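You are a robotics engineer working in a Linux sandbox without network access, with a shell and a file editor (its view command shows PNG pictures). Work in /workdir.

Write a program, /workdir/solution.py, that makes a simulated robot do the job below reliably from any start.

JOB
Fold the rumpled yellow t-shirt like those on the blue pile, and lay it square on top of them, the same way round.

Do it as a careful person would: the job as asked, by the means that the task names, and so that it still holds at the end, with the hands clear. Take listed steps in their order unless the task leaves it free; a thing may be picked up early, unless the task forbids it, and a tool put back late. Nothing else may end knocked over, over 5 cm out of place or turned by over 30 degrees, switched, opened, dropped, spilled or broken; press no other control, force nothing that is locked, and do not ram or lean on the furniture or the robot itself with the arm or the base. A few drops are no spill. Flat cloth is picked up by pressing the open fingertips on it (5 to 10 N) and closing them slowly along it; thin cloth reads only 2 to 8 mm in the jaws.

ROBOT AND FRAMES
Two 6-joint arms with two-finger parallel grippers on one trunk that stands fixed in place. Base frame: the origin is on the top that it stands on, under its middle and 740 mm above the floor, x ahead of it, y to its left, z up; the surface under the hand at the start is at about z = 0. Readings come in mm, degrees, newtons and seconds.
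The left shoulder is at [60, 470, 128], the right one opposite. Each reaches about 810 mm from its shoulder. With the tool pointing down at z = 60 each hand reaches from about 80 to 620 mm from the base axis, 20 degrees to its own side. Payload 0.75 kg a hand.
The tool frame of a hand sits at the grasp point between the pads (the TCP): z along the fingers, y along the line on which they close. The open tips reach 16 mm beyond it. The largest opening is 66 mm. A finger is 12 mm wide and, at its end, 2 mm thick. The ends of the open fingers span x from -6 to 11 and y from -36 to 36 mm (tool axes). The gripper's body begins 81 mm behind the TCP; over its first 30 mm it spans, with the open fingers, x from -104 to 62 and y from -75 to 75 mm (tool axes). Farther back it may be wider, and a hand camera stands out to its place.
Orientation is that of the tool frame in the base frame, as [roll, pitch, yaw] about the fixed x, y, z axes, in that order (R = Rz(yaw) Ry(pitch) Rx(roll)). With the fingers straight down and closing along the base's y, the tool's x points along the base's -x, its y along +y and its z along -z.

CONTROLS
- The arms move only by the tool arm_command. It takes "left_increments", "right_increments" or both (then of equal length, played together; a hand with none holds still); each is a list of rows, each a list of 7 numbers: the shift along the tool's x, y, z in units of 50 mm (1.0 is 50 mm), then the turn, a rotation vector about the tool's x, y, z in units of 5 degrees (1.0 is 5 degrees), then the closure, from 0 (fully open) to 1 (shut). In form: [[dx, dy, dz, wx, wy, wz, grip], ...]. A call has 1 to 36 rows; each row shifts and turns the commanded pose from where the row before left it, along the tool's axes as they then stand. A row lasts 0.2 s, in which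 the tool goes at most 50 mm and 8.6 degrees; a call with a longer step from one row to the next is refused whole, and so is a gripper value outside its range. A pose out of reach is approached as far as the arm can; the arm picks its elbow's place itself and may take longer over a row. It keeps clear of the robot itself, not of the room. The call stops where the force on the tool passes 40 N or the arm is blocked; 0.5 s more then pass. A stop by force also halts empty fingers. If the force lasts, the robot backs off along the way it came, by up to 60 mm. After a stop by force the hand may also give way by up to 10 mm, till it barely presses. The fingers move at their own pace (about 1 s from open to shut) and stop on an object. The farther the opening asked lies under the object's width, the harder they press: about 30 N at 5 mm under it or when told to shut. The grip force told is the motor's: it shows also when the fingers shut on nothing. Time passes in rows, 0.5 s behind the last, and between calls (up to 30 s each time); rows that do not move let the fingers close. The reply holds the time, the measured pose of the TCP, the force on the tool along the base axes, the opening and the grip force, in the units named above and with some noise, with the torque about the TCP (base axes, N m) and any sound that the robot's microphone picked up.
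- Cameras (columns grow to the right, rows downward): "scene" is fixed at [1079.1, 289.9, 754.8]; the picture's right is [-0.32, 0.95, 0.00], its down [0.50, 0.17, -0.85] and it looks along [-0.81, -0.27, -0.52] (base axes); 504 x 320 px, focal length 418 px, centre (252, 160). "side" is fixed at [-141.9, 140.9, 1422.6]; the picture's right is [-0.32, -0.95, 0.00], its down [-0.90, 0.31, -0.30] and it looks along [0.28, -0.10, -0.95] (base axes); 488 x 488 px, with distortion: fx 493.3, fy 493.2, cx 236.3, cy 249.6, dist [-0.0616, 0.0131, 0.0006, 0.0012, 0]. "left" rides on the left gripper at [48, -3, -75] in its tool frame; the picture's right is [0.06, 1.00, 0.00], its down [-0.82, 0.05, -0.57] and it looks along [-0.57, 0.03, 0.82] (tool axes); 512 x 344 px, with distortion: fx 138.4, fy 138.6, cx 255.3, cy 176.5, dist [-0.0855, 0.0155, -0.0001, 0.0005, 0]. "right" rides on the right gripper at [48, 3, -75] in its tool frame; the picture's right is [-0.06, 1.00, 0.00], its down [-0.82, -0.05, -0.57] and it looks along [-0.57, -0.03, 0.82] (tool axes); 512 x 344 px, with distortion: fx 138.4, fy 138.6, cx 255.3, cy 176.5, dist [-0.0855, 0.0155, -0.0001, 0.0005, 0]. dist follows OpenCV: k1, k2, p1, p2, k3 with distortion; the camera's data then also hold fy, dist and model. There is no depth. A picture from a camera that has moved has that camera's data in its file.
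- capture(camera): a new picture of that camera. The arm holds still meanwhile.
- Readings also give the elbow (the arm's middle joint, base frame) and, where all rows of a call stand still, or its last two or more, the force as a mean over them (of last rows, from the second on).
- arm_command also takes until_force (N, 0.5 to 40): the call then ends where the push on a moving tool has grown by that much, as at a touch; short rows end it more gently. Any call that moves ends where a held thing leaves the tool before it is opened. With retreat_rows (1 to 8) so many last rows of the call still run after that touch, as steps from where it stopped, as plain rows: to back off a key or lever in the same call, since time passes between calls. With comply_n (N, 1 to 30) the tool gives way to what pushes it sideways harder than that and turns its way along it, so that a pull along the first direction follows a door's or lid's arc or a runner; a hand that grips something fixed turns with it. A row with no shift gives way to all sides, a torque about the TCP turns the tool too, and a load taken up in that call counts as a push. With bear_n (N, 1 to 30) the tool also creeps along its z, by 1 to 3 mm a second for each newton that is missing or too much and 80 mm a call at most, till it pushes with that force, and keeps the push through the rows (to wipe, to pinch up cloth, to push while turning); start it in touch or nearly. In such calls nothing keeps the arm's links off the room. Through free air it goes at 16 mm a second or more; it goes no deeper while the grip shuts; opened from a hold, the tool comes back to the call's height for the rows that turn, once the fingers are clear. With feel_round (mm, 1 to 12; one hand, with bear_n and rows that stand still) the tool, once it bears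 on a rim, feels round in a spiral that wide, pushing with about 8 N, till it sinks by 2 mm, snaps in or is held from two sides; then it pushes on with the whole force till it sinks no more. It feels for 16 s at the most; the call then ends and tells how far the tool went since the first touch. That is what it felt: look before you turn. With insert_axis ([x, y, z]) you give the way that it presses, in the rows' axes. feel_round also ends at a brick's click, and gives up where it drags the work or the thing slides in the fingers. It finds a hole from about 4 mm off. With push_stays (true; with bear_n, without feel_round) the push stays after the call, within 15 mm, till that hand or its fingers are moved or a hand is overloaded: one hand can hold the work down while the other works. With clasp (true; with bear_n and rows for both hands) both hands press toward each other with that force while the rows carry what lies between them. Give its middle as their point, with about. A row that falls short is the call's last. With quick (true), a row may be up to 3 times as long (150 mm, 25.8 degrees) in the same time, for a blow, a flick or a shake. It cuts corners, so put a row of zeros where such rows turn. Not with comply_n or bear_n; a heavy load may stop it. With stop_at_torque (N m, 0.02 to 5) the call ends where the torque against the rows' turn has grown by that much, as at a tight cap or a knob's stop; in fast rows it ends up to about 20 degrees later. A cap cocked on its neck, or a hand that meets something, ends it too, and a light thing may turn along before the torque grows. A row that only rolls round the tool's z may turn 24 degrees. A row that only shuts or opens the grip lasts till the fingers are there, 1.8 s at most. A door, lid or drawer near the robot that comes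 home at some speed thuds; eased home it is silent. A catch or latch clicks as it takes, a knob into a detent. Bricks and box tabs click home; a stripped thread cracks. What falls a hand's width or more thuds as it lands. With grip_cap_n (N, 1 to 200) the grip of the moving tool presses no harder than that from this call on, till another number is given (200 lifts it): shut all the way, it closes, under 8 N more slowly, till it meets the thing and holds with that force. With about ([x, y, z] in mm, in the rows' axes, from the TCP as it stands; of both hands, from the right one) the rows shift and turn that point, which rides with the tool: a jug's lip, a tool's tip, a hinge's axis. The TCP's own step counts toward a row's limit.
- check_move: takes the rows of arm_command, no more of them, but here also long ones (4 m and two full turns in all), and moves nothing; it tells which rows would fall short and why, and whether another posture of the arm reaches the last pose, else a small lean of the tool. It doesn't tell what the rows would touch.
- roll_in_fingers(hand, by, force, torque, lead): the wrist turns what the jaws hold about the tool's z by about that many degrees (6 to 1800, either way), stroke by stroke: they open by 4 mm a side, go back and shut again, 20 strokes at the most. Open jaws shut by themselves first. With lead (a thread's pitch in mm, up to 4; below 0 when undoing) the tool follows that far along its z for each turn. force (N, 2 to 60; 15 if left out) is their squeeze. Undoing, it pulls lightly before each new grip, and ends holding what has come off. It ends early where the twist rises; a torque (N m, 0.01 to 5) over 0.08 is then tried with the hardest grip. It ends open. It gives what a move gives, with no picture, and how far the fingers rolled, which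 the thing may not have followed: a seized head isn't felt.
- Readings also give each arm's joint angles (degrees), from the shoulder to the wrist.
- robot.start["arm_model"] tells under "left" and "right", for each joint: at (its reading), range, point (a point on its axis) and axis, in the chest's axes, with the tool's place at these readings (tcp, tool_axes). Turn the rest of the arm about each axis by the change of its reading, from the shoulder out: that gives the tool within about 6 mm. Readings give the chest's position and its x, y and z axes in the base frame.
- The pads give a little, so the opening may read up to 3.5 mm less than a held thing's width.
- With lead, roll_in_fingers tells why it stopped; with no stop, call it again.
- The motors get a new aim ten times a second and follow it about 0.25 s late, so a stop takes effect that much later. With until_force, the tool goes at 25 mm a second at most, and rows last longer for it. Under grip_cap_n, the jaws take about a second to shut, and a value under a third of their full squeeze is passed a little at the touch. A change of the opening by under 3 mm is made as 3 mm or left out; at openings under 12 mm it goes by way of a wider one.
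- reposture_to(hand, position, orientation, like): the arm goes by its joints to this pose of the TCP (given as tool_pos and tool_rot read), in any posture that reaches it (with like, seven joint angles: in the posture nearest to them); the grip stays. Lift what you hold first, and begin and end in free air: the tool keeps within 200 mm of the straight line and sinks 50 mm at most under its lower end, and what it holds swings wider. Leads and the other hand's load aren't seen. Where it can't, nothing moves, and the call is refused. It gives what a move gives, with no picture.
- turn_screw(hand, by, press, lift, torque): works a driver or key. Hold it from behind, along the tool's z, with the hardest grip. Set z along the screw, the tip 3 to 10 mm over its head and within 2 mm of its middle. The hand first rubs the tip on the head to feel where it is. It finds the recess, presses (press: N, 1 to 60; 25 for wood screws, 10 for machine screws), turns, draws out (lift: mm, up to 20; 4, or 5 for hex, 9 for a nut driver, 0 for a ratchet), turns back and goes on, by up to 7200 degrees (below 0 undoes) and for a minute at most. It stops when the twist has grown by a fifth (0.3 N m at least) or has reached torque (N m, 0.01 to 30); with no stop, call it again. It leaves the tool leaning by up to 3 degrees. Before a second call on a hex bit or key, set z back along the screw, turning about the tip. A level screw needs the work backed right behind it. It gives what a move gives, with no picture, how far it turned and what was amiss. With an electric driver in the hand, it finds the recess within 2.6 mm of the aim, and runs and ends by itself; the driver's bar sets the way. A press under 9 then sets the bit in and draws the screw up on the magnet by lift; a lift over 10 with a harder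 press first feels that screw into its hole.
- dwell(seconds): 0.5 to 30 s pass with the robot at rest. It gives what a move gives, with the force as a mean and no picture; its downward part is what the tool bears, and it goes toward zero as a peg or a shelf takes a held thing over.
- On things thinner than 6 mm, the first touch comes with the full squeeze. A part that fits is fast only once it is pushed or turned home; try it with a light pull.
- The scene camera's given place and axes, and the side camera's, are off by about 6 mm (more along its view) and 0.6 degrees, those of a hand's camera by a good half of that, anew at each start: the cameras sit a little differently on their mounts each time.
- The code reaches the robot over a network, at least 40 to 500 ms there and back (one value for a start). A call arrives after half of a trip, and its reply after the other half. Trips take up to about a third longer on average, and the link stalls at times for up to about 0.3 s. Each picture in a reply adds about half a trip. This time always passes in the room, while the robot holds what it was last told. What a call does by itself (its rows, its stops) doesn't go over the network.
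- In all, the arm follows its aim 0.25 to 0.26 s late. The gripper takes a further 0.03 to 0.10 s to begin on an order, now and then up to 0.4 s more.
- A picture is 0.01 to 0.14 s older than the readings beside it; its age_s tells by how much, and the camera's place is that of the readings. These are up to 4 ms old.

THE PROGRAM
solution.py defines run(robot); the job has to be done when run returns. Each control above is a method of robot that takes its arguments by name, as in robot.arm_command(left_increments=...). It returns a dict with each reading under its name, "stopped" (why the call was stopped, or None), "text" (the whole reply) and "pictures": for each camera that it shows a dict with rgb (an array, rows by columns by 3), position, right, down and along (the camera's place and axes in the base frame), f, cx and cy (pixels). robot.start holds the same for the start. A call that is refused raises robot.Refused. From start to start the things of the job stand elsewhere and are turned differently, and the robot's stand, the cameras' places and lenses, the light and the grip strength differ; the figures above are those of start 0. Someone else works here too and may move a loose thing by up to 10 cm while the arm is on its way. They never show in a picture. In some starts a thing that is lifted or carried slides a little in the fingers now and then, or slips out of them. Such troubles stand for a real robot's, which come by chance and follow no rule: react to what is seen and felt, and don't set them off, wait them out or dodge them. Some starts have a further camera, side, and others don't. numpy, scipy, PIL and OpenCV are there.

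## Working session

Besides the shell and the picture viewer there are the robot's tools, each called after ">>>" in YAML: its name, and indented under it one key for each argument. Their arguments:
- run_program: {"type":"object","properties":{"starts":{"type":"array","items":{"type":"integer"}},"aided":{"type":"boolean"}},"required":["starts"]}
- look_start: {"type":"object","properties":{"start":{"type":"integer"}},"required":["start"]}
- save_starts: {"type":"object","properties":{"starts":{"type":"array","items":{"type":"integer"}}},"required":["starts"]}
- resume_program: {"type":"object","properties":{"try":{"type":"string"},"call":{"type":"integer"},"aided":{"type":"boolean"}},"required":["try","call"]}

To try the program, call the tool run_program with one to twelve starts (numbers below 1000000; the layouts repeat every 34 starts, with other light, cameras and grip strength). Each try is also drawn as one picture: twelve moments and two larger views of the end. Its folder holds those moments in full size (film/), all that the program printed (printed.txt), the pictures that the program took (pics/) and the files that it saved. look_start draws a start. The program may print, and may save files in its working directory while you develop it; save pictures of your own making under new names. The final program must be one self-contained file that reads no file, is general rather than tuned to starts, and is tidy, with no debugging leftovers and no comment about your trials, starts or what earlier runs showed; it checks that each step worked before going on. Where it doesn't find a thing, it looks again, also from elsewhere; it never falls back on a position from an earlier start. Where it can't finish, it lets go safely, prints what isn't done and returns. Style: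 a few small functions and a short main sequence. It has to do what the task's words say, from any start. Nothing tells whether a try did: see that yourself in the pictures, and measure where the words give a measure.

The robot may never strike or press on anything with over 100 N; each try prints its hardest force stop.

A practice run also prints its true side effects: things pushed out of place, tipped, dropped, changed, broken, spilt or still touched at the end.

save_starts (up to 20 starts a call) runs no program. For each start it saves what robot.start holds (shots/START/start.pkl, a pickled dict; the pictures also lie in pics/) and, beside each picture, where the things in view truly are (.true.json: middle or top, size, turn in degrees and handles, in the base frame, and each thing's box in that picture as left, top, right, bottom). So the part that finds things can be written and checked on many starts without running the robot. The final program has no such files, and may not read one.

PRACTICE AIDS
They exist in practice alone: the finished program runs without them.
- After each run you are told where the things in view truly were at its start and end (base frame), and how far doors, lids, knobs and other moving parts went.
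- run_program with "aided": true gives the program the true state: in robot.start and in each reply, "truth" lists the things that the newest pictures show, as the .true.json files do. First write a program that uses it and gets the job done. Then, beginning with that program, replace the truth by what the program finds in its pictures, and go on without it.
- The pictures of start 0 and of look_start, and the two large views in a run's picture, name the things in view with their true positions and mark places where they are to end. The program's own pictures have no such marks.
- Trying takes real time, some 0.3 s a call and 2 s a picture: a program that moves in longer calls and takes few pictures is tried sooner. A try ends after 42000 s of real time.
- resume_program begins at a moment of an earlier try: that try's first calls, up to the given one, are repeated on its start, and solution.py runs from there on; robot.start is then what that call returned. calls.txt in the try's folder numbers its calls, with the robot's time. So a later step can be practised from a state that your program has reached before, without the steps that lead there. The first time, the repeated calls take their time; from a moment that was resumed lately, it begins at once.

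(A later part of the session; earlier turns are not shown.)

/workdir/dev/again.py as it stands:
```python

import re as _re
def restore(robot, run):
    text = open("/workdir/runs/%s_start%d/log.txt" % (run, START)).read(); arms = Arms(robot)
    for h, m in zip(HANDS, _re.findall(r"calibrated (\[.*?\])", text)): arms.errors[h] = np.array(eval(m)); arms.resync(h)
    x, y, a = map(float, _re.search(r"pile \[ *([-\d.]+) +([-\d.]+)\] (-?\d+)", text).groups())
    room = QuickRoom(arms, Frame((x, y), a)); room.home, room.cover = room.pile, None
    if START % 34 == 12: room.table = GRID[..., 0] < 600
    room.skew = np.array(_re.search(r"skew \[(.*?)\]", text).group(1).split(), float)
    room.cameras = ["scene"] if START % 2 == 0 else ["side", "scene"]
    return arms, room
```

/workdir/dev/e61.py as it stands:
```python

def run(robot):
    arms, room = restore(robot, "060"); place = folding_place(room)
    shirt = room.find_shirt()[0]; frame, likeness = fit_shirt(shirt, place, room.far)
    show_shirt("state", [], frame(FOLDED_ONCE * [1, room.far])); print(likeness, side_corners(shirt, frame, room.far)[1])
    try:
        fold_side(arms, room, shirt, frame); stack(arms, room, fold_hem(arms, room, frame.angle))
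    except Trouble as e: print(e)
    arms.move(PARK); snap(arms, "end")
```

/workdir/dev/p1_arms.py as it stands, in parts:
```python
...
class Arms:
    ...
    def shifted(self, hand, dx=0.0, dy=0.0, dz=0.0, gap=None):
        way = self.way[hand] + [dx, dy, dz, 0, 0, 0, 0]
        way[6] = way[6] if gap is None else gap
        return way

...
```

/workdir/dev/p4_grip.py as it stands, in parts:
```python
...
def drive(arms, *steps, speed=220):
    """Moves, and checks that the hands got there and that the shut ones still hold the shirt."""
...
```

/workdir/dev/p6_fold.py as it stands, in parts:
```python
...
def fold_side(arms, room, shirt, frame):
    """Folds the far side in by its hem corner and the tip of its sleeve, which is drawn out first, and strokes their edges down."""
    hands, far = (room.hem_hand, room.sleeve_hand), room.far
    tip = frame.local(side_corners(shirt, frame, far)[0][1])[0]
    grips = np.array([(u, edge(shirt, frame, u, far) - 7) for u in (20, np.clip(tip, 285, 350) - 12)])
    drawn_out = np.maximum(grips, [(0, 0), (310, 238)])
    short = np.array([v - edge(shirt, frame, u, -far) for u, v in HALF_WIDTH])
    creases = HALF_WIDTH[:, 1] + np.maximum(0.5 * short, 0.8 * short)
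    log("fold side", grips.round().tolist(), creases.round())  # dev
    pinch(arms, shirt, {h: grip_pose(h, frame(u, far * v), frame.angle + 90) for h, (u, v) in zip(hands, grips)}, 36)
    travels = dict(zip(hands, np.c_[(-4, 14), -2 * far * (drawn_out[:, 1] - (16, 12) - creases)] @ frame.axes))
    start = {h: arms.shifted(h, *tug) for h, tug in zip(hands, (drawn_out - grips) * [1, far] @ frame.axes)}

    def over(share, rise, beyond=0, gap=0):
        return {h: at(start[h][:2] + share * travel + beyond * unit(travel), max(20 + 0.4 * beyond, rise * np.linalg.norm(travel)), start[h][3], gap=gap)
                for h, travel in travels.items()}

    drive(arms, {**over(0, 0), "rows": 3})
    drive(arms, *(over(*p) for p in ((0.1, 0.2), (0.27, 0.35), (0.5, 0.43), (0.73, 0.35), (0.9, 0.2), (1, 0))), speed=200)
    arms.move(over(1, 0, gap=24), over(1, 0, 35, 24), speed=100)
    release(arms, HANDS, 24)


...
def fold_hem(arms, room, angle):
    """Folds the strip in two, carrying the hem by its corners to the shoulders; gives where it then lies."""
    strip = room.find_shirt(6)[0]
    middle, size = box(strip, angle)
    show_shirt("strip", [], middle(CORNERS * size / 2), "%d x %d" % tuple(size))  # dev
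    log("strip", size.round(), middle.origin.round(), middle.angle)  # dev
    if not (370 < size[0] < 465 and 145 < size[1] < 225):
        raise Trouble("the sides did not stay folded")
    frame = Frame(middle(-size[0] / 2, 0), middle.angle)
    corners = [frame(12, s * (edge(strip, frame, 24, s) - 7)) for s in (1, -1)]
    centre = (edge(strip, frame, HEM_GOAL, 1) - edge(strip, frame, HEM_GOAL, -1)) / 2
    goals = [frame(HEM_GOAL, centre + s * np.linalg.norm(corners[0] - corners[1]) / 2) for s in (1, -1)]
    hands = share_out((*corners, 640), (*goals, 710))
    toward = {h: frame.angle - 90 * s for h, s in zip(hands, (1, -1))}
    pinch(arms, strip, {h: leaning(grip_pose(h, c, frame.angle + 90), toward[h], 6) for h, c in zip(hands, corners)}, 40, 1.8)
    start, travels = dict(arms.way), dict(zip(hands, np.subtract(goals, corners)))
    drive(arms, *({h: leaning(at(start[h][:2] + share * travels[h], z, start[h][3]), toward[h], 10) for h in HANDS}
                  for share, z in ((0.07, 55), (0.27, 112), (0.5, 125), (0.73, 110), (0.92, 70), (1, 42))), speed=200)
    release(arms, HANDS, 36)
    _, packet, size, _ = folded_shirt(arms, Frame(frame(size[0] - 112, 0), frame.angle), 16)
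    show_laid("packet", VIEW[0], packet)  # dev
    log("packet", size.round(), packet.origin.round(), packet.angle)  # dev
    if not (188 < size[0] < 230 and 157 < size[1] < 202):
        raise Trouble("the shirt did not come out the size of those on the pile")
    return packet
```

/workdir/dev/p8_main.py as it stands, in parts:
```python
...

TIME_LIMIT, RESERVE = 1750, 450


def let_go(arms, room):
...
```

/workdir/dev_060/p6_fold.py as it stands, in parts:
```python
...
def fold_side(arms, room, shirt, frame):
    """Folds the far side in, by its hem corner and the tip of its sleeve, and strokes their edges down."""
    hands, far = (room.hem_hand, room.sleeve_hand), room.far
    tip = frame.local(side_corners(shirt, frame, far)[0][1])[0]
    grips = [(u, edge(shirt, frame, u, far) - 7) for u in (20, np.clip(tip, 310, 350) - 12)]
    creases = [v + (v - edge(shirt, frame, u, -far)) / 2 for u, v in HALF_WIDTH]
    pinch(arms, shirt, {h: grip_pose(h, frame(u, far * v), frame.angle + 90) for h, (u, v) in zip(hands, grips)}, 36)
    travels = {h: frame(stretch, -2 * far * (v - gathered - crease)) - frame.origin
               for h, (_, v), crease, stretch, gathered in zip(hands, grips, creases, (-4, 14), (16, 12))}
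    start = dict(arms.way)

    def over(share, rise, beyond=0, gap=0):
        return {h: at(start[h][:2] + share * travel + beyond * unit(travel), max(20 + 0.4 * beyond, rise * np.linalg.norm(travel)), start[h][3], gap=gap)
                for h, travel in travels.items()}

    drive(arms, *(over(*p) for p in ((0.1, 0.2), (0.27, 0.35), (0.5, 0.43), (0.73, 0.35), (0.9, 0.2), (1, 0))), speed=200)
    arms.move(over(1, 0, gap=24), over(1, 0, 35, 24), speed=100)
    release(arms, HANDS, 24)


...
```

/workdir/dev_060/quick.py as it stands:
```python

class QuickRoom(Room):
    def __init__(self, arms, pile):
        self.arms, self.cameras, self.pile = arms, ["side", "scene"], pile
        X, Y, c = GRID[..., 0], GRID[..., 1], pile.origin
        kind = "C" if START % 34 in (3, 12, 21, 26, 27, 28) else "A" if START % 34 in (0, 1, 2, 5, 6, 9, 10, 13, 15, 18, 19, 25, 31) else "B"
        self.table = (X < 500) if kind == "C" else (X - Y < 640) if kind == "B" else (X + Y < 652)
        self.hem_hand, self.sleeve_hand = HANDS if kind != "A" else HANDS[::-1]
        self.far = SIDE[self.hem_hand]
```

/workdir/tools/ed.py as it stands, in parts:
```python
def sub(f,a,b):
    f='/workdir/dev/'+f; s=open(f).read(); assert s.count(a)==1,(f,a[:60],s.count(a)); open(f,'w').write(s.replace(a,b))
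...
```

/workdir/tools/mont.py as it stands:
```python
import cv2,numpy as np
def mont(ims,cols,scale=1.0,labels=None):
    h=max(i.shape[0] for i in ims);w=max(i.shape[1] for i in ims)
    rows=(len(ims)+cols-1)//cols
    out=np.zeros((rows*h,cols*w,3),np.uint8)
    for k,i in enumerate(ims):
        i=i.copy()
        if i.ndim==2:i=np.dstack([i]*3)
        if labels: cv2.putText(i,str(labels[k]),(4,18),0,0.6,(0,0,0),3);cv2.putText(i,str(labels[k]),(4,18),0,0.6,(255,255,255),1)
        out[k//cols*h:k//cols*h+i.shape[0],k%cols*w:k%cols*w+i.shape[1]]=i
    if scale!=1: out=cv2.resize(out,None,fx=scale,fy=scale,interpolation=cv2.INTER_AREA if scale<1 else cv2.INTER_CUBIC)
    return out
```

View /workdir/view/a.png

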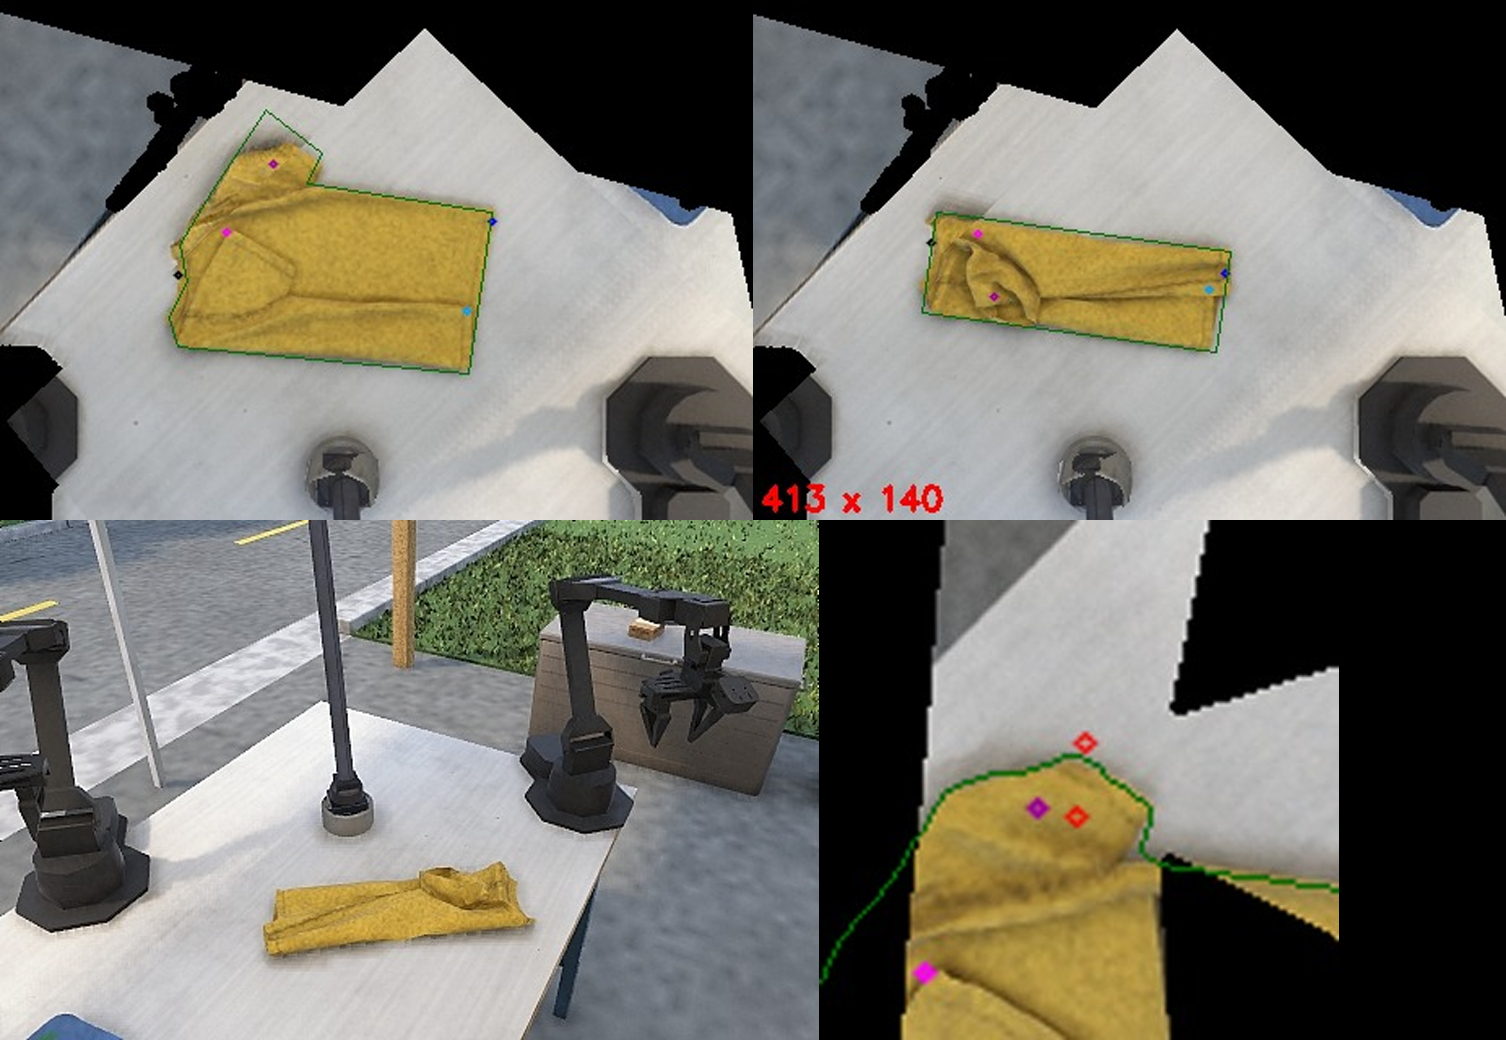

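```bash
cd /workdir; cat tools/ed.py | head -30; python - <<'E'
import sys; sys.path.insert(0,'tools')
from ed import *
sub('p6_fold.py','by its hem corner and the tip of its sleeve, which is drawn out first, and strokes','by its hem corner and the tip of its sleeve, and strokes')
sub('p6_fold.py','    drawn_out = np.maximum(grips, [(0, 0), (310, 238)])\n','')
sub('p6_fold.py','(drawn_out[:, 1] - (16, 12)','(grips[:, 1] - (16, 12)')
sub('p6_fold.py','{h: arms.shifted(h, *tug) for h, tug in zip(hands, (drawn_out - grips) * [1, far] @ frame.axes)}','dict(arms.way)')
sub('p6_fold.py','    drive(arms, {**over(0, 0), "rows": 3})\n','')
E
diff dev/p6_fold.py dev_060/p6_fold.py; python tools/build.py dev/quick.py dev/again.py dev/e61.py
```

```text
def sub(f,a,b):
    f='/workdir/dev/'+f; s=open(f).read(); assert s.count(a)==1,(f,a[:60],s.count(a)); open(f,'w').write(s.replace(a,b))
def func(f,name,new):
    """replace a top-level def/class (or method if name starts with spaces)"""
    import re
    f='/workdir/dev/'+f; s=open(f).read(); ind=name[:len(name)-len(name.lstrip())]; name=name.strip()
    m=re.search(r'^%s(def|class) %s\b.*?(?=\n+(?:%s)\S|\n*\Z)'%(ind,name,'|'.join(' '*k for k in range(0,len(ind)+1,4))),s,re.S|re.M); assert m,name
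    open(f,'w').write(s[:m.start()]+new.strip('\n')+s[m.end():])
6c6
<     """Folds the far side in by its hem corner and the tip of its sleeve, and strokes their edges down."""
---
>     """Folds the far side in, by its hem corner and the tip of its sleeve, and strokes their edges down."""
9,12c9,10
<     grips = np.array([(u, edge(shirt, frame, u, far) - 7) for u in (20, np.clip(tip, 285, 350) - 12)])
<     short = np.array([v - edge(shirt, frame, u, -far) for u, v in HALF_WIDTH])
<     creases = HALF_WIDTH[:, 1] + np.maximum(0.5 * short, 0.8 * short)
<     log("fold side", grips.round().tolist(), creases.round())  # dev
---
>     grips = [(u, edge(shirt, frame, u, far) - 7) for u in (20, np.clip(tip, 310, 350) - 12)]
>     creases = [v + (v - edge(shirt, frame, u, -far)) / 2 for u, v in HALF_WIDTH]
14c12,13
<     travels = dict(zip(hands, np.c_[(-4, 14), -2 * far * (grips[:, 1] - (16, 12) - creases)] @ frame.axes))
---
>     travels = {h: frame(stretch, -2 * far * (v - gathered - crease)) - frame.origin
>                for h, (_, v), crease, stretch, gathered in zip(hands, grips, creases, (-4, 14), (16, 12))}
48c47
<     if not (370 < size[0] < 465 and 145 < size[1] < 225):
---
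>     if not (370 < size[0] < 450 and 150 < size[1] < 225):
64c63
<     if not (188 < size[0] < 230 and 157 < size[1] < 202):
---
>     if not (190 < size[0] < 228 and 165 < size[1] < 196):
1387 lines
```

>>> resume_program:
  try: "060_start315"
  call: 142
  aided: true

```text
start 315: the program ran to its end; ended at 423 s after 82 calls; force stops 0; side effects: none; picture: runs/062_start315/film.png
truly, at the start (base frame, mm): yellow t-shirt middle [180.0, -195.0, 28.0], its own corners (two of the hem, then the upper outer ends) [[125.0, -229.0, 2.0], [208.0, -267.0, 2.0], [249.0, -263.0, 1.0], [90.0, -171.0, 1.0]], the middle of its top edge [263.0, -135.0, 2.0], 21% lying open; folded blue t-shirt middle [485.0, -441.0, 31.0], turned -44.0 degrees; folded blue t-shirt middle [491.0, -448.0, 10.0], turned -46.0 degrees
truly, at the end (base frame, mm): yellow t-shirt middle [475.0, -441.0, 57.0], its own corners (two of the hem, then the upper outer ends) [[493.0, -324.0, 53.0], [573.0, -405.0, 49.0], [484.0, -367.0, 75.0], [483.0, -417.0, 46.0]], the middle of its top edge [559.0, -383.0, 47.0], 26% lying open; folded blue t-shirt middle [479.0, -440.0, 31.0], turned -44.0 degrees; folded blue t-shirt middle [482.0, -442.0, 10.0], turned -46.0 degrees
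0.9529527787446339 [ 4.20342949 52.11889812]
the shirt does not lie neatly on the pile
```

```bash
cd /workdir; d=$(ls -d runs/* | tail -1); echo $d; grep -v " t=\|truth\|saved" $d/log.txt | cut -c1-200 | head -60; grep " t=" $d/log.txt | grep -E "\['|stop|meet|reach" | cut -c1-300; cat > tools/one.py <<'E'
import sys,glob,cv2,numpy as np
sys.path.insert(0,'/workdir/tools')
from mont import mont
d=sorted(glob.glob('/workdir/runs/'+sys.argv[1]+'*'))[-1]
fs=[f for f in sorted(glob.glob(d+'/d*.jpg')) if any(p in f.split('/')[-1] for p in sys.argv[2].split(','))]
ims=[cv2.imread(f) for f in fs]; H=int(sys.argv[4]) if len(sys.argv)>4 else 400
ims=[cv2.resize(i,(int(i.shape[1]*H/i.shape[0]),H),interpolation=cv2.INTER_CUBIC) for i in ims]
cv2.imwrite('/workdir/view/a.png',mont(ims,int(sys.argv[3])))
E
python tools/one.py 062 strip,packet,laid,end 2
```

```text
runs/062_start315
[    2] plan [ 212.5 -175. ] 85 268
[    4] merged 1 [17.5 15. ]
[    4] fold side [[20.0, 149.0], [287.0, 200.0]] [95. 93.]
[    8] sight {'right': array([10.,  5.]), 'left': array([0., 0.])}
[   47] closed {'right': 2.2, 'left': 2.4}
[  111] merged 1 [12.5 15. ]
[  111] strip [420. 182.] [244.  18.] 83.46785736083984
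[  115] sight {'left': array([5. , 2.5]), 'right': array([10.,  5.])}
[  152] closed {'left': 3.6, 'right': 3.6}
[  223] packet [200. 179.] [255. 128.] 82.87498474121094
[  226] pile [ 486. -445.] 47 [485.0, -441.0, 31.0] -44.0 [491.0, -448.0, -46.0]
[  226] push to [ 366. -316.] 39
[  240] pile [ 358. -314.] 43 [355.0, -314.0, 31.0] -47.0 [360.0, -320.0, -49.0]
[  240] push to [ 265. -171.] 23
[  255] pile [ 262. -167.] 27 [260.0, -168.0, 31.0] -64.0 [260.0, -172.0, -66.0]
[  260] flag left [-12.   7.] 98
[  263] flag right [-2.  0.] 111
[  269] sight {'right': array([2.5, 0. ]), 'left': array([ 7.5, -7.5])}
[  329] straddled {'left': 6.0, 'right': 6.5}
[  558] laid [[10.0, -1.0], [3.0, 15.0]] [  5. -46.] 85 {'shirt': {'name': 'yellow t-shirt', 'centre': [256.0, -167.0, 57.0], 'corners': [[299.0, -48.0, 45.0], [142.0, -137.0, 63.0], [195.0, -281.0, 6
[  563] pile [ 262. -167.] 27 [260.0, -168.0, 31.0] -64.0 [260.0, -172.0, -66.0]
[  563] push to [ 359. -316.] 40
[  601] pile [ 359. -314.] 39 [356.0, -313.0, 31.0] -51.0 [362.0, -320.0, -53.0]
[  601] push to [ 485. -446.] 47
[  644] pile [ 484. -443.] 46 [479.0, -440.0, 31.0] -44.0 [482.0, -442.0, -46.0]
```

View /workdir/view/a.png

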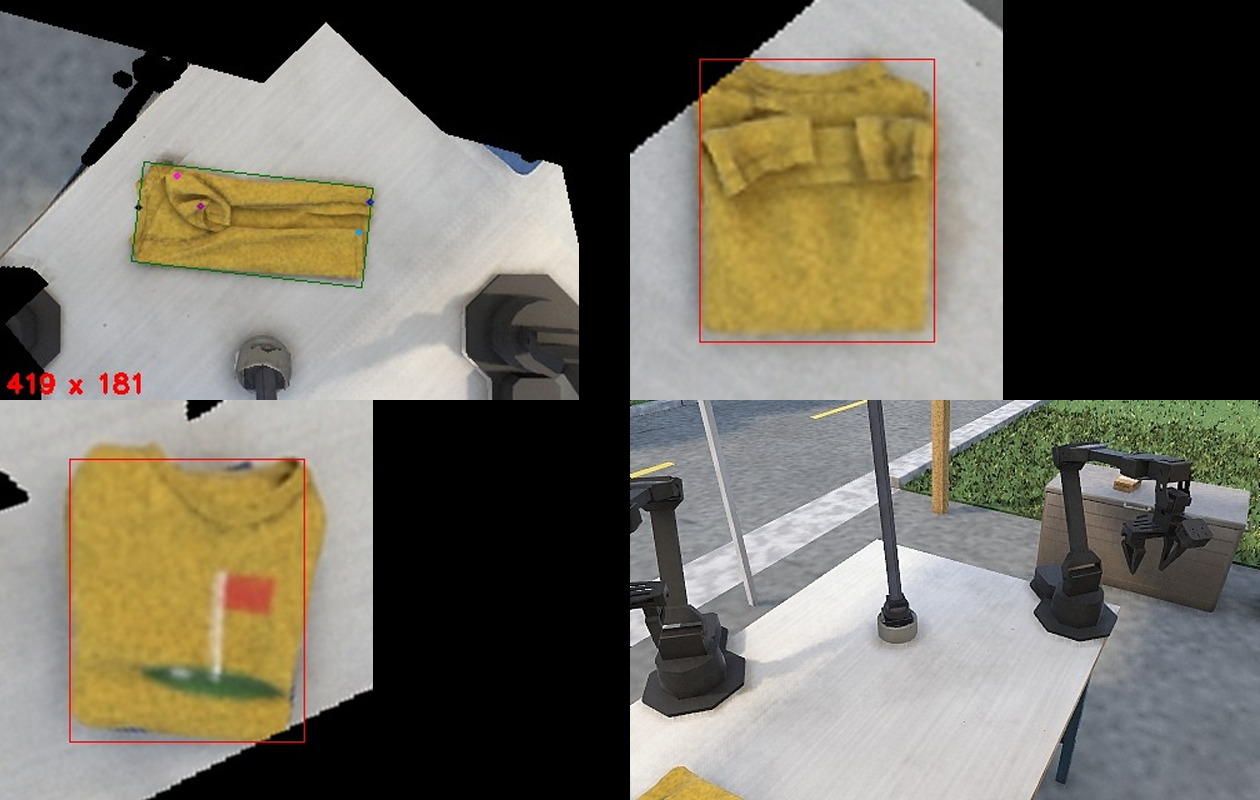

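```bash
cd /workdir; diff dev/p5_spread.py dev_060/p5_spread.py | grep -A3 -B1 -E "likeness >|short \+|lay\(arms, line, span"; for d in runs/060_* runs/056_* runs/054_*; do [ -f $d/log.txt ] && echo "$(basename $d) $(grep -E '\] (state 0|crease|laid)' $d/log.txt | sed -E 's/^\[ *[0-9]+\] //; s/state (0\.[0-9]{2})[0-9]* (u|d)[a-z]* ([0-9+]+) ([0-9]).*/| \4:\1\2 \3/; s/crease //; s/\{.*//; s/\. */ /g' | tr '\n' ' ' | cut -c1-620)"; done
```

```text
223c217
<         if turns and likeness > 0.945 - off[1] / 2500 and (off < (25, 60)).all():
---
>         if turns and likeness > 0.93 and off.sum() < 45:
226c220
<             if not face_up and (np.abs(short + 3) < np.array([21, 14]) + 1.5 * turns).all():
---
>             if not face_up and (np.abs(short) < np.array([17, 11]) + turns).all():
228,231c222,224
060_start306 | 0:0 97d 8+13 | 1:0 96u 16+14 [79 92 ] [100 88 ] | 2:0 96d 7+22 [65 91 ] [93 88 ] | 0:0 87u 25+55 | 0:0 89d 58+23 | 1:0 86u 27+24 | 0:0 94u 26+9 | 1:0 97d 12+16 [79 92 ] [105 85 ] | 2:0 96u 4+20 [61 94 ] [75 92 ] | 3:0 95d 19+17 [64 90 ] [77 67 ] | 4:0 95u 3+27 [ 67 104 ] [ 85 100 ] | 5:0 95d 17+30 | 6:0 96u 5+28 [63 95 ] [77 83 ] | 0:0 83u 94+19 | 0:0 87u 45+20 | 0:0 93d 22+42 | 1:0 88u 80+34 
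060_start311 | 0:0 97d 5+31 | 1:0 96u 6+26 [79 92 ] [84 71 ] | 2:0 96d 3+29 [ 76 103 ] [75 87 ] laid [[24 0, -17 0], [5 0, 3 0]] [ 30 -28 ] 91  | 0:0 95u 6+11 | 1:0 93d 10+58 | 2:0 96u 3+20 [79 92 ] [80 73 ] | 3:0 95d 7+32 [ 79 102 ] [80 84 ] laid [[6 0, 2 0], [13 0, 1 0]] [  7 -28 ] 91  
060_start313 | 0:0 95u 16+11 | 1:0 95d 12+2 [79 92 ] [86 93 ] laid [[10 0, -1 0], [5 0, 20 0]] [ -1 -34 ] 87  
060_start315 | 0:0 90d 42+19 | 1:0 97u 8+6 [79 92 ] [108 88 ] | 2:0 95d 4+52 | 3:0 97u 2+17 [61 92 ] [58 79 ] | 4:0 95d 7+44 | 5:0 96u 3+23 [76 97 ] [76 76 ] | 6:0 94d 4+48 | 0:0 92d 26+11 | 1:0 96u 4+8 [ 79 105 ] [76 99 ] | 2:0 96d 5+15 [82 97 ] [79 82 ] laid [[25 0, -18 0], [16 0, 1 0]] [ 27 -33 ] 85  | 0:0 94u 16+12 | 1:0 97d 7+8 [79 92 ] [93 85 ] laid [[30 0, -17 0], [8 0, 10 0]] [ 29 -25 ] 86  
060_start318 | 0:0 84u 32+16 | 0:0 93d 12+53 | 1:0 95u 8+30 [79 92 ] [74 98 ] | 2:0 94d 7+53 | 3:0 93u 5+39 | 4:0 92d 0+53 | 5:0 92u 4+51 | 6:0 91d 6+65 | 0:0 89d 38+27 | 1:0 82u 41+56 | 0:0 79u 50+16 | 0:0 91d 5+51 | 1:0 91u 5+69 | 2:0 92d 4+55 state 0 9 up 5+79 3 [270 92 ] -100 0 | 4:0 93d 3+48 | 5:0 90u 7+63 | 6:0 91d 2+63 | 0:0 84d 27+15 | 0:0 89u 18+10 | 1:0 92d 13+33 | 2:0 92u 11+21 | 3:0 75d 67+135 | 0:0 96u 10+8 | 1:0 96d 4+18 [83 85 ] [91 95 ] 
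060_start321 | 0:0 97d 5+3 | 1:0 96u 5+3 [79 92 ] [63 89 ] | 2:0 96d 1+10 [91 91 ] [76 88 ] laid [[19 0, 7 0], [0 0, 16 0]] [ 10 -30 ] 75  | 0:0 90d 18+3 | 1:0 97u 8+2 [79 92 ] [ 88 107 ] | 2:0 96d 0+2 [74 78 ] [65 85 ] 
060_start322 | 0:0 94u 23+7 | 1:0 97d 7+13 [79 92 ] [ 95 110 ] | 2:0 95u 8+11 [69 76 ] [70 78 ] | 3:0 95d 6+12 [76 82 ] [86 92 ] laid [[3 0, 8 0], [5 0, 9 0]] [ -1 -19 ] 89  
060_start325 | 0:0 92u 12+13 | 1:0 92d 22+34 | 2:0 95u 4+40 | 3:0 91d 32+74 | 4:0 92u 3+57 | 5:0 91d 8+70 | 6:0 90u 6+64 | 0:0 92u 11+15 | 1:0 97d 12+16 [79 92 ] [72 80 ] laid [[11 0, 3 0], [1 0, 10 0]] [ 17 -33 ] 89  
060_start330 | 0:0 92u 15+11 | 1:0 96d 17+15 [79 92 ] [88 77 ] laid [[11 0, 1 0], [5 0, 6 0]] [ 11 -13 ] 89  
060_start332 
060_start334 
060_start339 | 0:0 86u 86+15 
056_start243 
054_start238 | 0:0 67d 47+117 | 0:0 94u 16+9 | 1:0 96d 12+18 [79 92 ] [109 78 ] | 2:0 93u 16+38 | 3:0 86d 64+81 | 0:0 66d 78+109 
054_start241 | 0:0 90d 44+7 | 1:0 96u 47+14 | 0:0 83u 12+7 | 0:0 95d 39+12 | 1:0 97u 3+11 [79 92 ] [65 80 ] | 2:0 96d 2+15 [90 97 ] [85 92 ] laid [[16 0, 2 0], [21 0, -4 0]] [ 11 -12 ] 83  
054_start243 | 0:0 95u 10+8 | 1:0 93d 7+73 | 2:0 91u 10+80 | 3:0 95d 5+28 [79 92 ] [85 67 ] | 4:0 90u 12+95 | 5:0 93d 3+71 | 6:0 88u 16+66 | 0:0 93u 3+14 | 1:0 92d 9+82 | 2:0 90u 6+96 | 3:0 92d 8+69 | 4:0 95u 3+36 [ 76 106 ] [68 55 ] | 5:0 94d 13+47 | 6:0 91u 3+87 
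054_start249 | 0:0 93u 18+13 | 1:0 97d 8+12 [79 92 ] [95 82 ] laid [[10 0, 6 0], [13 0, 14 0]] [  3 -13 ] 86  
054_start252 | 0:0 88u 62+8 | 0:0 91d 49+11 | 1:0 86u 108+48 
054_start254 | 0:0 91u 22+20 | 1:0 96d 13+3 [79 92 ] [91 81 ] laid [[8 0, 1 0], [14 0, -3 0]] [ 6 -8 ] 86  
054_start264 | 0:0 90u 4+12 | 1:0 96d 13+4 [79 92 ] [88 85 ] laid [[9 0, -2 0], [12 0, 4 0]] [20 -9 ] 89  
054_start273 | 0:0 97d 2+23 | 1:0 96u 7+12 [79 92 ] [90 83 ] | 2:0 96d 6+21 [72 95 ] [77 89 ] laid [[14 0, -2 0], [-3 0, 15 0]] [  4 -33 ] 88  
054_start276 | 0:0 92u 14+15 | 1:0 98d 9+7 [79 92 ] [93 92 ] laid [[9 0, 2 0], [15 0, 14 0]] [  5 -15 ] 88  | 0:0 80d 79+58 
054_start278 | 0:0 89u 101+15 | 0:0 59u 6+167 | 0:0 76d 108+35 | 0:0 90d 25+11 | 1:0 94u 3+22 [79 92 ] [ 53 101 ] | 2:0 98d 9+16 [97 82 ] [108 91 ] | 3:0 96u 3+13 [78 79 ] [90 69 ] | 4:0 96d 7+20 [71 92 ] [74 91 ] laid [[12 0, -2 0], [-5 0, 10 0]] [  8 -35 ] 90  
054_start279 | 0:0 94u 20+8 | 1:0 97d 6+10 [79 92 ] [86 95 ] laid [[8 0, 5 0], [21 0, -0 0]] [ 2 -7 ] 88  
054_start284 | 0:0 88u 24+12 | 0:0 95d 6+26 | 1:0 92u 12+60 | 2:0 89d 4+95 | 3:0 93u 4+31 [79 92 ] [80 54 ] | 4:0 88d 11+92 | 0:0 93u 30+10 | 1:0 96d 15+17 [ 79 110 ] [ 82 107 ] | 2:0 95u 15+13 [77 96 ] [ 71 100 ] | 3:0 88d 17+92 
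```

```bash
cd /workdir; python - <<'E'
import sys; sys.path.insert(0,'tools')
from ed import *
sub('p5_spread.py','(off < (25, 60)).all()','(off < (25, 36 + 2 * turns)).all()')
sub('p5_spread.py','(np.abs(short + 3) < np.array([21, 14]) + 1.5 * turns).all()','(np.abs(short + (5, 2)) < np.array([18, 12]) + turns).all()')
sub('p8_main.py','TIME_LIMIT, RESERVE = 1750, 450\n','TIME_LIMIT, RESERVE = 1750, 450\nTIME_LIMIT = 1050  # dev\n')
E
python tools/build.py; python tools/sim.py 0 | tail -3; python tools/sim.py 12 | tail -3; python tools/sim.py 33 | tail -3; rm -rf dev_063; cp -r dev dev_063
```

```text
1359 lines
 pile [ 418. -367.] 44 None None None
The shirt is folded and lies on the pile.
0 t=274
 pile [218. 205.] 181 None None None
The shirt is folded and lies on the pile.
12 t=252
 pile [519. 417.] 136 None None None
The shirt is folded and lies on the pile.
33 t=271
```

>>> run_program:
  starts: [340,341,345,353,344,347,373,356,352,366,368,343]

```text
start 340: the program ran to its end; ended at 873 s after 368 calls; force stops 0; side effects: none; picture: runs/063_start340/film.png
truly, at the start (base frame, mm): yellow t-shirt middle [85.0, -151.0, 28.0], its own corners (two of the hem, then the upper outer ends) [[40.0, -199.0, 2.0], [131.0, -213.0, 2.0], [169.0, -199.0, 1.0], [-8.0, -152.0, 1.0]], the middle of its top edge [149.0, -72.0, 2.0], 20% lying open; folded blue t-shirt middle [415.0, -370.0, 31.0], turned -44.0 degrees; folded blue t-shirt middle [420.0, -377.0, 10.0], turned -46.0 degrees
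truly, at the end (base frame, mm): yellow t-shirt middle [403.0, -359.0, 56.0], its own corners (two of the hem, then the upper outer ends) [[421.0, -267.0, 45.0], [482.0, -329.0, 43.0], [424.0, -277.0, 62.0], [462.0, -338.0, 57.0]], the middle of its top edge [502.0, -290.0, 43.0], 27% lying open; folded blue t-shirt middle [412.0, -356.0, 31.0], turned -46.0 degrees; folded blue t-shirt middle [416.0, -360.0, 10.0], turned -48.0 degrees
The shirt is folded and lies on the pile.

start 341: the program ran to its end; ended at 306 s after 165 calls; force stops 0; side effects: none; picture: runs/063_start341/film.png
truly, at the start (base frame, mm): yellow t-shirt middle [166.0, -180.0, 28.0], its own corners (two of the hem, then the upper outer ends) [[127.0, -232.0, 2.0], [219.0, -236.0, 2.0], [255.0, -217.0, 1.0], [73.0, -192.0, 1.0]], the middle of its top edge [220.0, -93.0, 2.0], 20% lying open; folded blue t-shirt middle [485.0, -441.0, 31.0], turned -44.0 degrees; folded blue t-shirt middle [491.0, -447.0, 10.0], turned -46.0 degrees
truly, at the end (base frame, mm): yellow t-shirt middle [473.0, -432.0, 57.0], its own corners (two of the hem, then the upper outer ends) [[486.0, -300.0, 52.0], [564.0, -423.0, 43.0], [484.0, -361.0, 66.0], [549.0, -421.0, 57.0]], the middle of its top edge [556.0, -364.0, 43.0], 26% lying open; folded blue t-shirt middle [478.0, -435.0, 31.0], turned -44.0 degrees; folded blue t-shirt middle [480.0, -437.0, 10.0], turned -46.0 degrees
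The shirt is folded and lies on the pile.

start 345: the program ran to its end; ended at 374 s after 182 calls; force stops 0; side effects: none; picture: runs/063_start345/film.png
truly, at the start (base frame, mm): yellow t-shirt middle [155.0, -196.0, 28.0], its own corners (two of the hem, then the upper outer ends) [[91.0, -207.0, 2.0], [154.0, -274.0, 2.0], [193.0, -285.0, 1.0], [81.0, -140.0, 1.0]], the middle of its top edge [254.0, -173.0, 2.0], 20% lying open; folded blue t-shirt middle [485.0, -441.0, 31.0], turned -44.0 degrees; folded blue t-shirt middle [491.0, -448.0, 10.0], turned -46.0 degrees
truly, at the end (base frame, mm): yellow t-shirt middle [460.0, -436.0, 58.0], its own corners (two of the hem, then the upper outer ends) [[490.0, -340.0, 58.0], [565.0, -406.0, 43.0], [436.0, -361.0, 70.0], [505.0, -419.0, 53.0]], the middle of its top edge [527.0, -360.0, 49.0], 24% lying open; folded blue t-shirt middle [477.0, -432.0, 31.0], turned -47.0 degrees; folded blue t-shirt middle [481.0, -437.0, 10.0], turned -47.0 degrees
The shirt is folded and lies on the pile.

start 353: the program ran to its end; ended at 373 s after 184 calls; force stops 0; side effects: none; picture: runs/063_start353/film.png
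truly, at the start (base frame, mm): yellow t-shirt middle [167.0, -79.0, 28.0], its own corners (two of the hem, then the upper outer ends) [[109.0, -109.0, 2.0], [190.0, -154.0, 2.0], [230.0, -153.0, 1.0], [79.0, -49.0, 1.0]], the middle of its top edge [254.0, -26.0, 2.0], 20% lying open; folded blue t-shirt middle [414.0, -370.0, 31.0], turned -44.0 degrees; folded blue t-shirt middle [420.0, -377.0, 10.0], turned -46.0 degrees
truly, at the end (base frame, mm): yellow t-shirt middle [395.0, -363.0, 55.0], its own corners (two of the hem, then the upper outer ends) [[437.0, -255.0, 46.0], [490.0, -338.0, 46.0], [416.0, -293.0, 63.0], [460.0, -369.0, 53.0]], the middle of its top edge [471.0, -282.0, 45.0], 26% lying open; folded blue t-shirt middle [405.0, -363.0, 31.0], turned -45.0 degrees; folded blue t-shirt middle [409.0, -367.0, 10.0], turned -46.0 degrees
The shirt is folded and lies on the pile.

start 344: the program ran to its end; ended at 414 s after 189 calls; force stops 0; side effects: none; picture: runs/063_start344/film.png
truly, at the start (base frame, mm): yellow t-shirt middle [273.0, 103.0, 28.0], its own corners (two of the hem, then the upper outer ends) [[313.0, 51.0, 2.0], [343.0, 137.0, 2.0], [335.0, 178.0, 1.0], [259.0, 11.0, 1.0]], the middle of its top edge [206.0, 180.0, 2.0], 20% lying open; folded blue t-shirt middle [512.0, 414.0, 31.0], turned 46.0 degrees; folded blue t-shirt middle [518.0, 420.0, 10.0], turned 44.0 degrees; sale sign middle [332.0, 658.0, 71.0], turned 45.0 degrees
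truly, at the end (base frame, mm): yellow t-shirt middle [520.0, 398.0, 55.0], its own corners (two of the hem, then the upper outer ends) [[392.0, 433.0, 55.0], [480.0, 496.0, 55.0], [467.0, 395.0, 47.0], [507.0, 446.0, 63.0]], the middle of its top edge [438.0, 471.0, 49.0], 27% lying open; sale sign middle [332.0, 658.0, 71.0], turned 45.0 degrees; folded blue t-shirt middle [513.0, 407.0, 31.0], turned 46.0 degrees; folded blue t-shirt middle [514.0, 411.0, 10.0], turned 46.0 degrees
The shirt is folded and lies on the pile.

start 347: the program ran to its end; ended at 1165 s after 475 calls; force stops 0; side effects: none; picture: runs/063_start347/film.png
truly, at the start (base frame, mm): yellow t-shirt middle [284.0, 148.0, 28.0], its own corners (two of the hem, then the upper outer ends) [[325.0, 97.0, 2.0], [353.0, 184.0, 2.0], [344.0, 224.0, 1.0], [272.0, 55.0, 1.0]], the middle of its top edge [215.0, 223.0, 2.0], 21% lying open; folded blue t-shirt middle [512.0, 414.0, 31.0], turned 46.0 degrees; folded blue t-shirt middle [518.0, 420.0, 10.0], turned 44.0 degrees; sale sign middle [332.0, 658.0, 71.0], turned 45.0 degrees
truly, at the end (base frame, mm): yellow t-shirt middle [510.0, 399.0, 57.0], its own corners (two of the hem, then the upper outer ends) [[399.0, 424.0, 44.0], [513.0, 505.0, 47.0], [457.0, 388.0, 57.0], [499.0, 462.0, 62.0]], the middle of its top edge [440.0, 492.0, 44.0], 26% lying open; sale sign middle [332.0, 658.0, 71.0], turned 45.0 degrees; folded blue t-shirt middle [506.0, 399.0, 31.0], turned 44.0 degrees; folded blue t-shirt middle [509.0, 405.0, 10.0], turned 44.0 degrees
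The shirt is folded and lies on the pile.

start 373: the program ran to its end; ended at 1174 s after 543 calls; force stops 0; side effects: none; picture: runs/063_start373/film.png
truly, at the start (base frame, mm): yellow t-shirt middle [259.0, 135.0, 28.0], its own corners (two of the hem, then the upper outer ends) [[267.0, 70.0, 2.0], [336.0, 131.0, 2.0], [349.0, 169.0, 1.0], [201.0, 62.0, 1.0]], the middle of its top edge [239.0, 235.0, 2.0], 21% lying open; folded blue t-shirt middle [512.0, 414.0, 31.0], turned 46.0 degrees; folded blue t-shirt middle [518.0, 420.0, 10.0], turned 44.0 degrees; sale sign middle [332.0, 658.0, 71.0], turned 45.0 degrees
truly, at the end (base frame, mm): yellow t-shirt middle [267.0, -45.0, 6.0], its own corners (two of the hem, then the upper outer ends) [[197.0, 178.0, 8.0], [354.0, 177.0, 2.0], [465.0, -121.0, 4.0], [299.0, -157.0, 13.0]], the middle of its top edge [250.0, -246.0, 2.0], 71% lying open; sale sign middle [332.0, 658.0, 71.0], turned 45.0 degrees; folded blue t-shirt middle [509.0, 403.0, 31.0], turned 46.0 degrees; folded blue t-shirt middle [509.0, 406.0, 10.0], turned 46.0 degrees
Not done: the shirt could not be laid flat in time.

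start 356: the program ran to its end; ended at 997 s after 445 calls; force stops 0; side effects: none; picture: runs/063_start356/film.png
truly, at the start (base frame, mm): yellow t-shirt middle [270.0, 119.0, 28.0], its own corners (two of the hem, then the upper outer ends) [[322.0, 80.0, 2.0], [327.0, 172.0, 2.0], [309.0, 208.0, 1.0], [282.0, 27.0, 1.0]], the middle of its top edge [184.0, 174.0, 2.0], 20% lying open; folded blue t-shirt middle [512.0, 414.0, 31.0], turned 46.0 degrees; folded blue t-shirt middle [518.0, 420.0, 10.0], turned 44.0 degrees; sale sign middle [332.0, 658.0, 71.0], turned 45.0 degrees
truly, at the end (base frame, mm): yellow t-shirt middle [507.0, 393.0, 56.0], its own corners (two of the hem, then the upper outer ends) [[395.0, 425.0, 50.0], [474.0, 512.0, 52.0], [435.0, 379.0, 60.0], [497.0, 454.0, 66.0]], the middle of its top edge [432.0, 464.0, 48.0], 26% lying open; sale sign middle [332.0, 658.0, 71.0], turned 45.0 degrees; folded blue t-shirt middle [506.0, 398.0, 31.0], turned 44.0 degrees; folded blue t-shirt middle [510.0, 402.0, 10.0], turned 44.0 degrees
The shirt is folded and lies on the pile.

start 352: the program ran to its end; ended at 1068 s after 423 calls; force stops 0; side effects: none; picture: runs/063_start352/film.png
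truly, at the start (base frame, mm): yellow t-shirt middle [222.0, -189.0, 28.0], its own corners (two of the hem, then the upper outer ends) [[282.0, -216.0, 2.0], [266.0, -126.0, 2.0], [240.0, -94.0, 1.0], [254.0, -277.0, 1.0]], the middle of its top edge [127.0, -155.0, 2.0], 20% lying open; folded blue t-shirt middle [219.0, 205.0, 31.0], turned 91.0 degrees; folded blue t-shirt middle [220.0, 213.0, 10.0], turned 89.0 degrees
truly, at the end (base frame, mm): yellow t-shirt middle [229.0, -74.0, 9.0], its own corners (two of the hem, then the upper outer ends) [[101.0, 39.0, 36.0], [275.0, -13.0, 1.0], [489.0, -135.0, 11.0], [73.0, -131.0, 26.0]], the middle of its top edge [255.0, -106.0, 12.0], 54% lying open; folded blue t-shirt middle [219.0, 206.0, 31.0], turned 92.0 degrees; folded blue t-shirt middle [220.0, 214.0, 10.0], turned 89.0 degrees
Not done: the shirt could not be laid flat in time.

start 366: the program ran to its end; ended at 794 s after 373 calls; force stops 0; side effects: none; picture: runs/063_start366/film.png
truly, at the start (base frame, mm): yellow t-shirt middle [134.0, -257.0, 28.0], its own corners (two of the hem, then the upper outer ends) [[199.0, -267.0, 2.0], [160.0, -184.0, 2.0], [127.0, -161.0, 1.0], [188.0, -334.0, 1.0]], the middle of its top edge [33.0, -248.0, 2.0], 20% lying open; folded blue t-shirt middle [119.0, 205.0, 31.0], turned 91.0 degrees
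truly, at the end (base frame, mm): yellow t-shirt middle [120.0, 206.0, 54.0], its own corners (two of the hem, then the upper outer ends) [[33.0, 179.0, 55.0], [31.0, 265.0, 51.0], [64.0, 168.0, 53.0], [59.0, 251.0, 61.0]], the middle of its top edge [11.0, 203.0, 43.0], 27% lying open; folded blue t-shirt middle [122.0, 211.0, 31.0], turned 88.0 degrees; folded blue t-shirt middle [114.0, 218.0, 10.0], turned 87.0 degrees
The shirt is folded and lies on the pile.

start 368: the program ran to its end; ended at 543 s after 243 calls; force stops 0; side effects: none; picture: runs/063_start368/film.png
truly, at the start (base frame, mm): yellow t-shirt middle [193.0, -248.0, 28.0], its own corners (two of the hem, then the upper outer ends) [[258.0, -260.0, 2.0], [221.0, -176.0, 2.0], [188.0, -152.0, 1.0], [245.0, -326.0, 1.0]], the middle of its top edge [92.0, -238.0, 2.0], 20% lying open
truly, at the end (base frame, mm): yellow t-shirt middle [123.0, 210.0, 55.0], its own corners (two of the hem, then the upper outer ends) [[23.0, 133.0, 44.0], [38.0, 286.0, 48.0], [74.0, 176.0, 55.0], [77.0, 253.0, 63.0]], the middle of its top edge [11.0, 193.0, 43.0], 28% lying open; folded blue t-shirt middle [124.0, 206.0, 31.0], turned 93.0 degrees; folded blue t-shirt middle [114.0, 211.0, 10.0], turned 90.0 degrees
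The shirt is folded and lies on the pile.

start 343: the program ran to its end; ended at 573 s after 249 calls; force stops 0; side effects: none; picture: runs/063_start343/film.png
truly, at the start (base frame, mm): yellow t-shirt middle [141.0, -199.0, 28.0], its own corners (two of the hem, then the upper outer ends) [[197.0, -234.0, 2.0], [194.0, -142.0, 2.0], [173.0, -107.0, 1.0], [160.0, -290.0, 1.0]], the middle of its top edge [52.0, -151.0, 2.0], 21% lying open; folded blue t-shirt middle [119.0, 205.0, 31.0], turned 91.0 degrees; folded blue t-shirt middle [120.0, 213.0, 10.0], turned 89.0 degrees
truly, at the end (base frame, mm): yellow t-shirt middle [135.0, 210.0, 54.0], its own corners (two of the hem, then the upper outer ends) [[45.0, 161.0, 46.0], [30.0, 275.0, 52.0], [95.0, 169.0, 53.0], [96.0, 248.0, 55.0]], the middle of its top edge [28.0, 196.0, 43.0], 28% lying open; folded blue t-shirt middle [127.0, 209.0, 31.0], turned 93.0 degrees; folded blue t-shirt middle [116.0, 215.0, 10.0], turned 91.0 degrees
The shirt is folded and lies on the pile.
```

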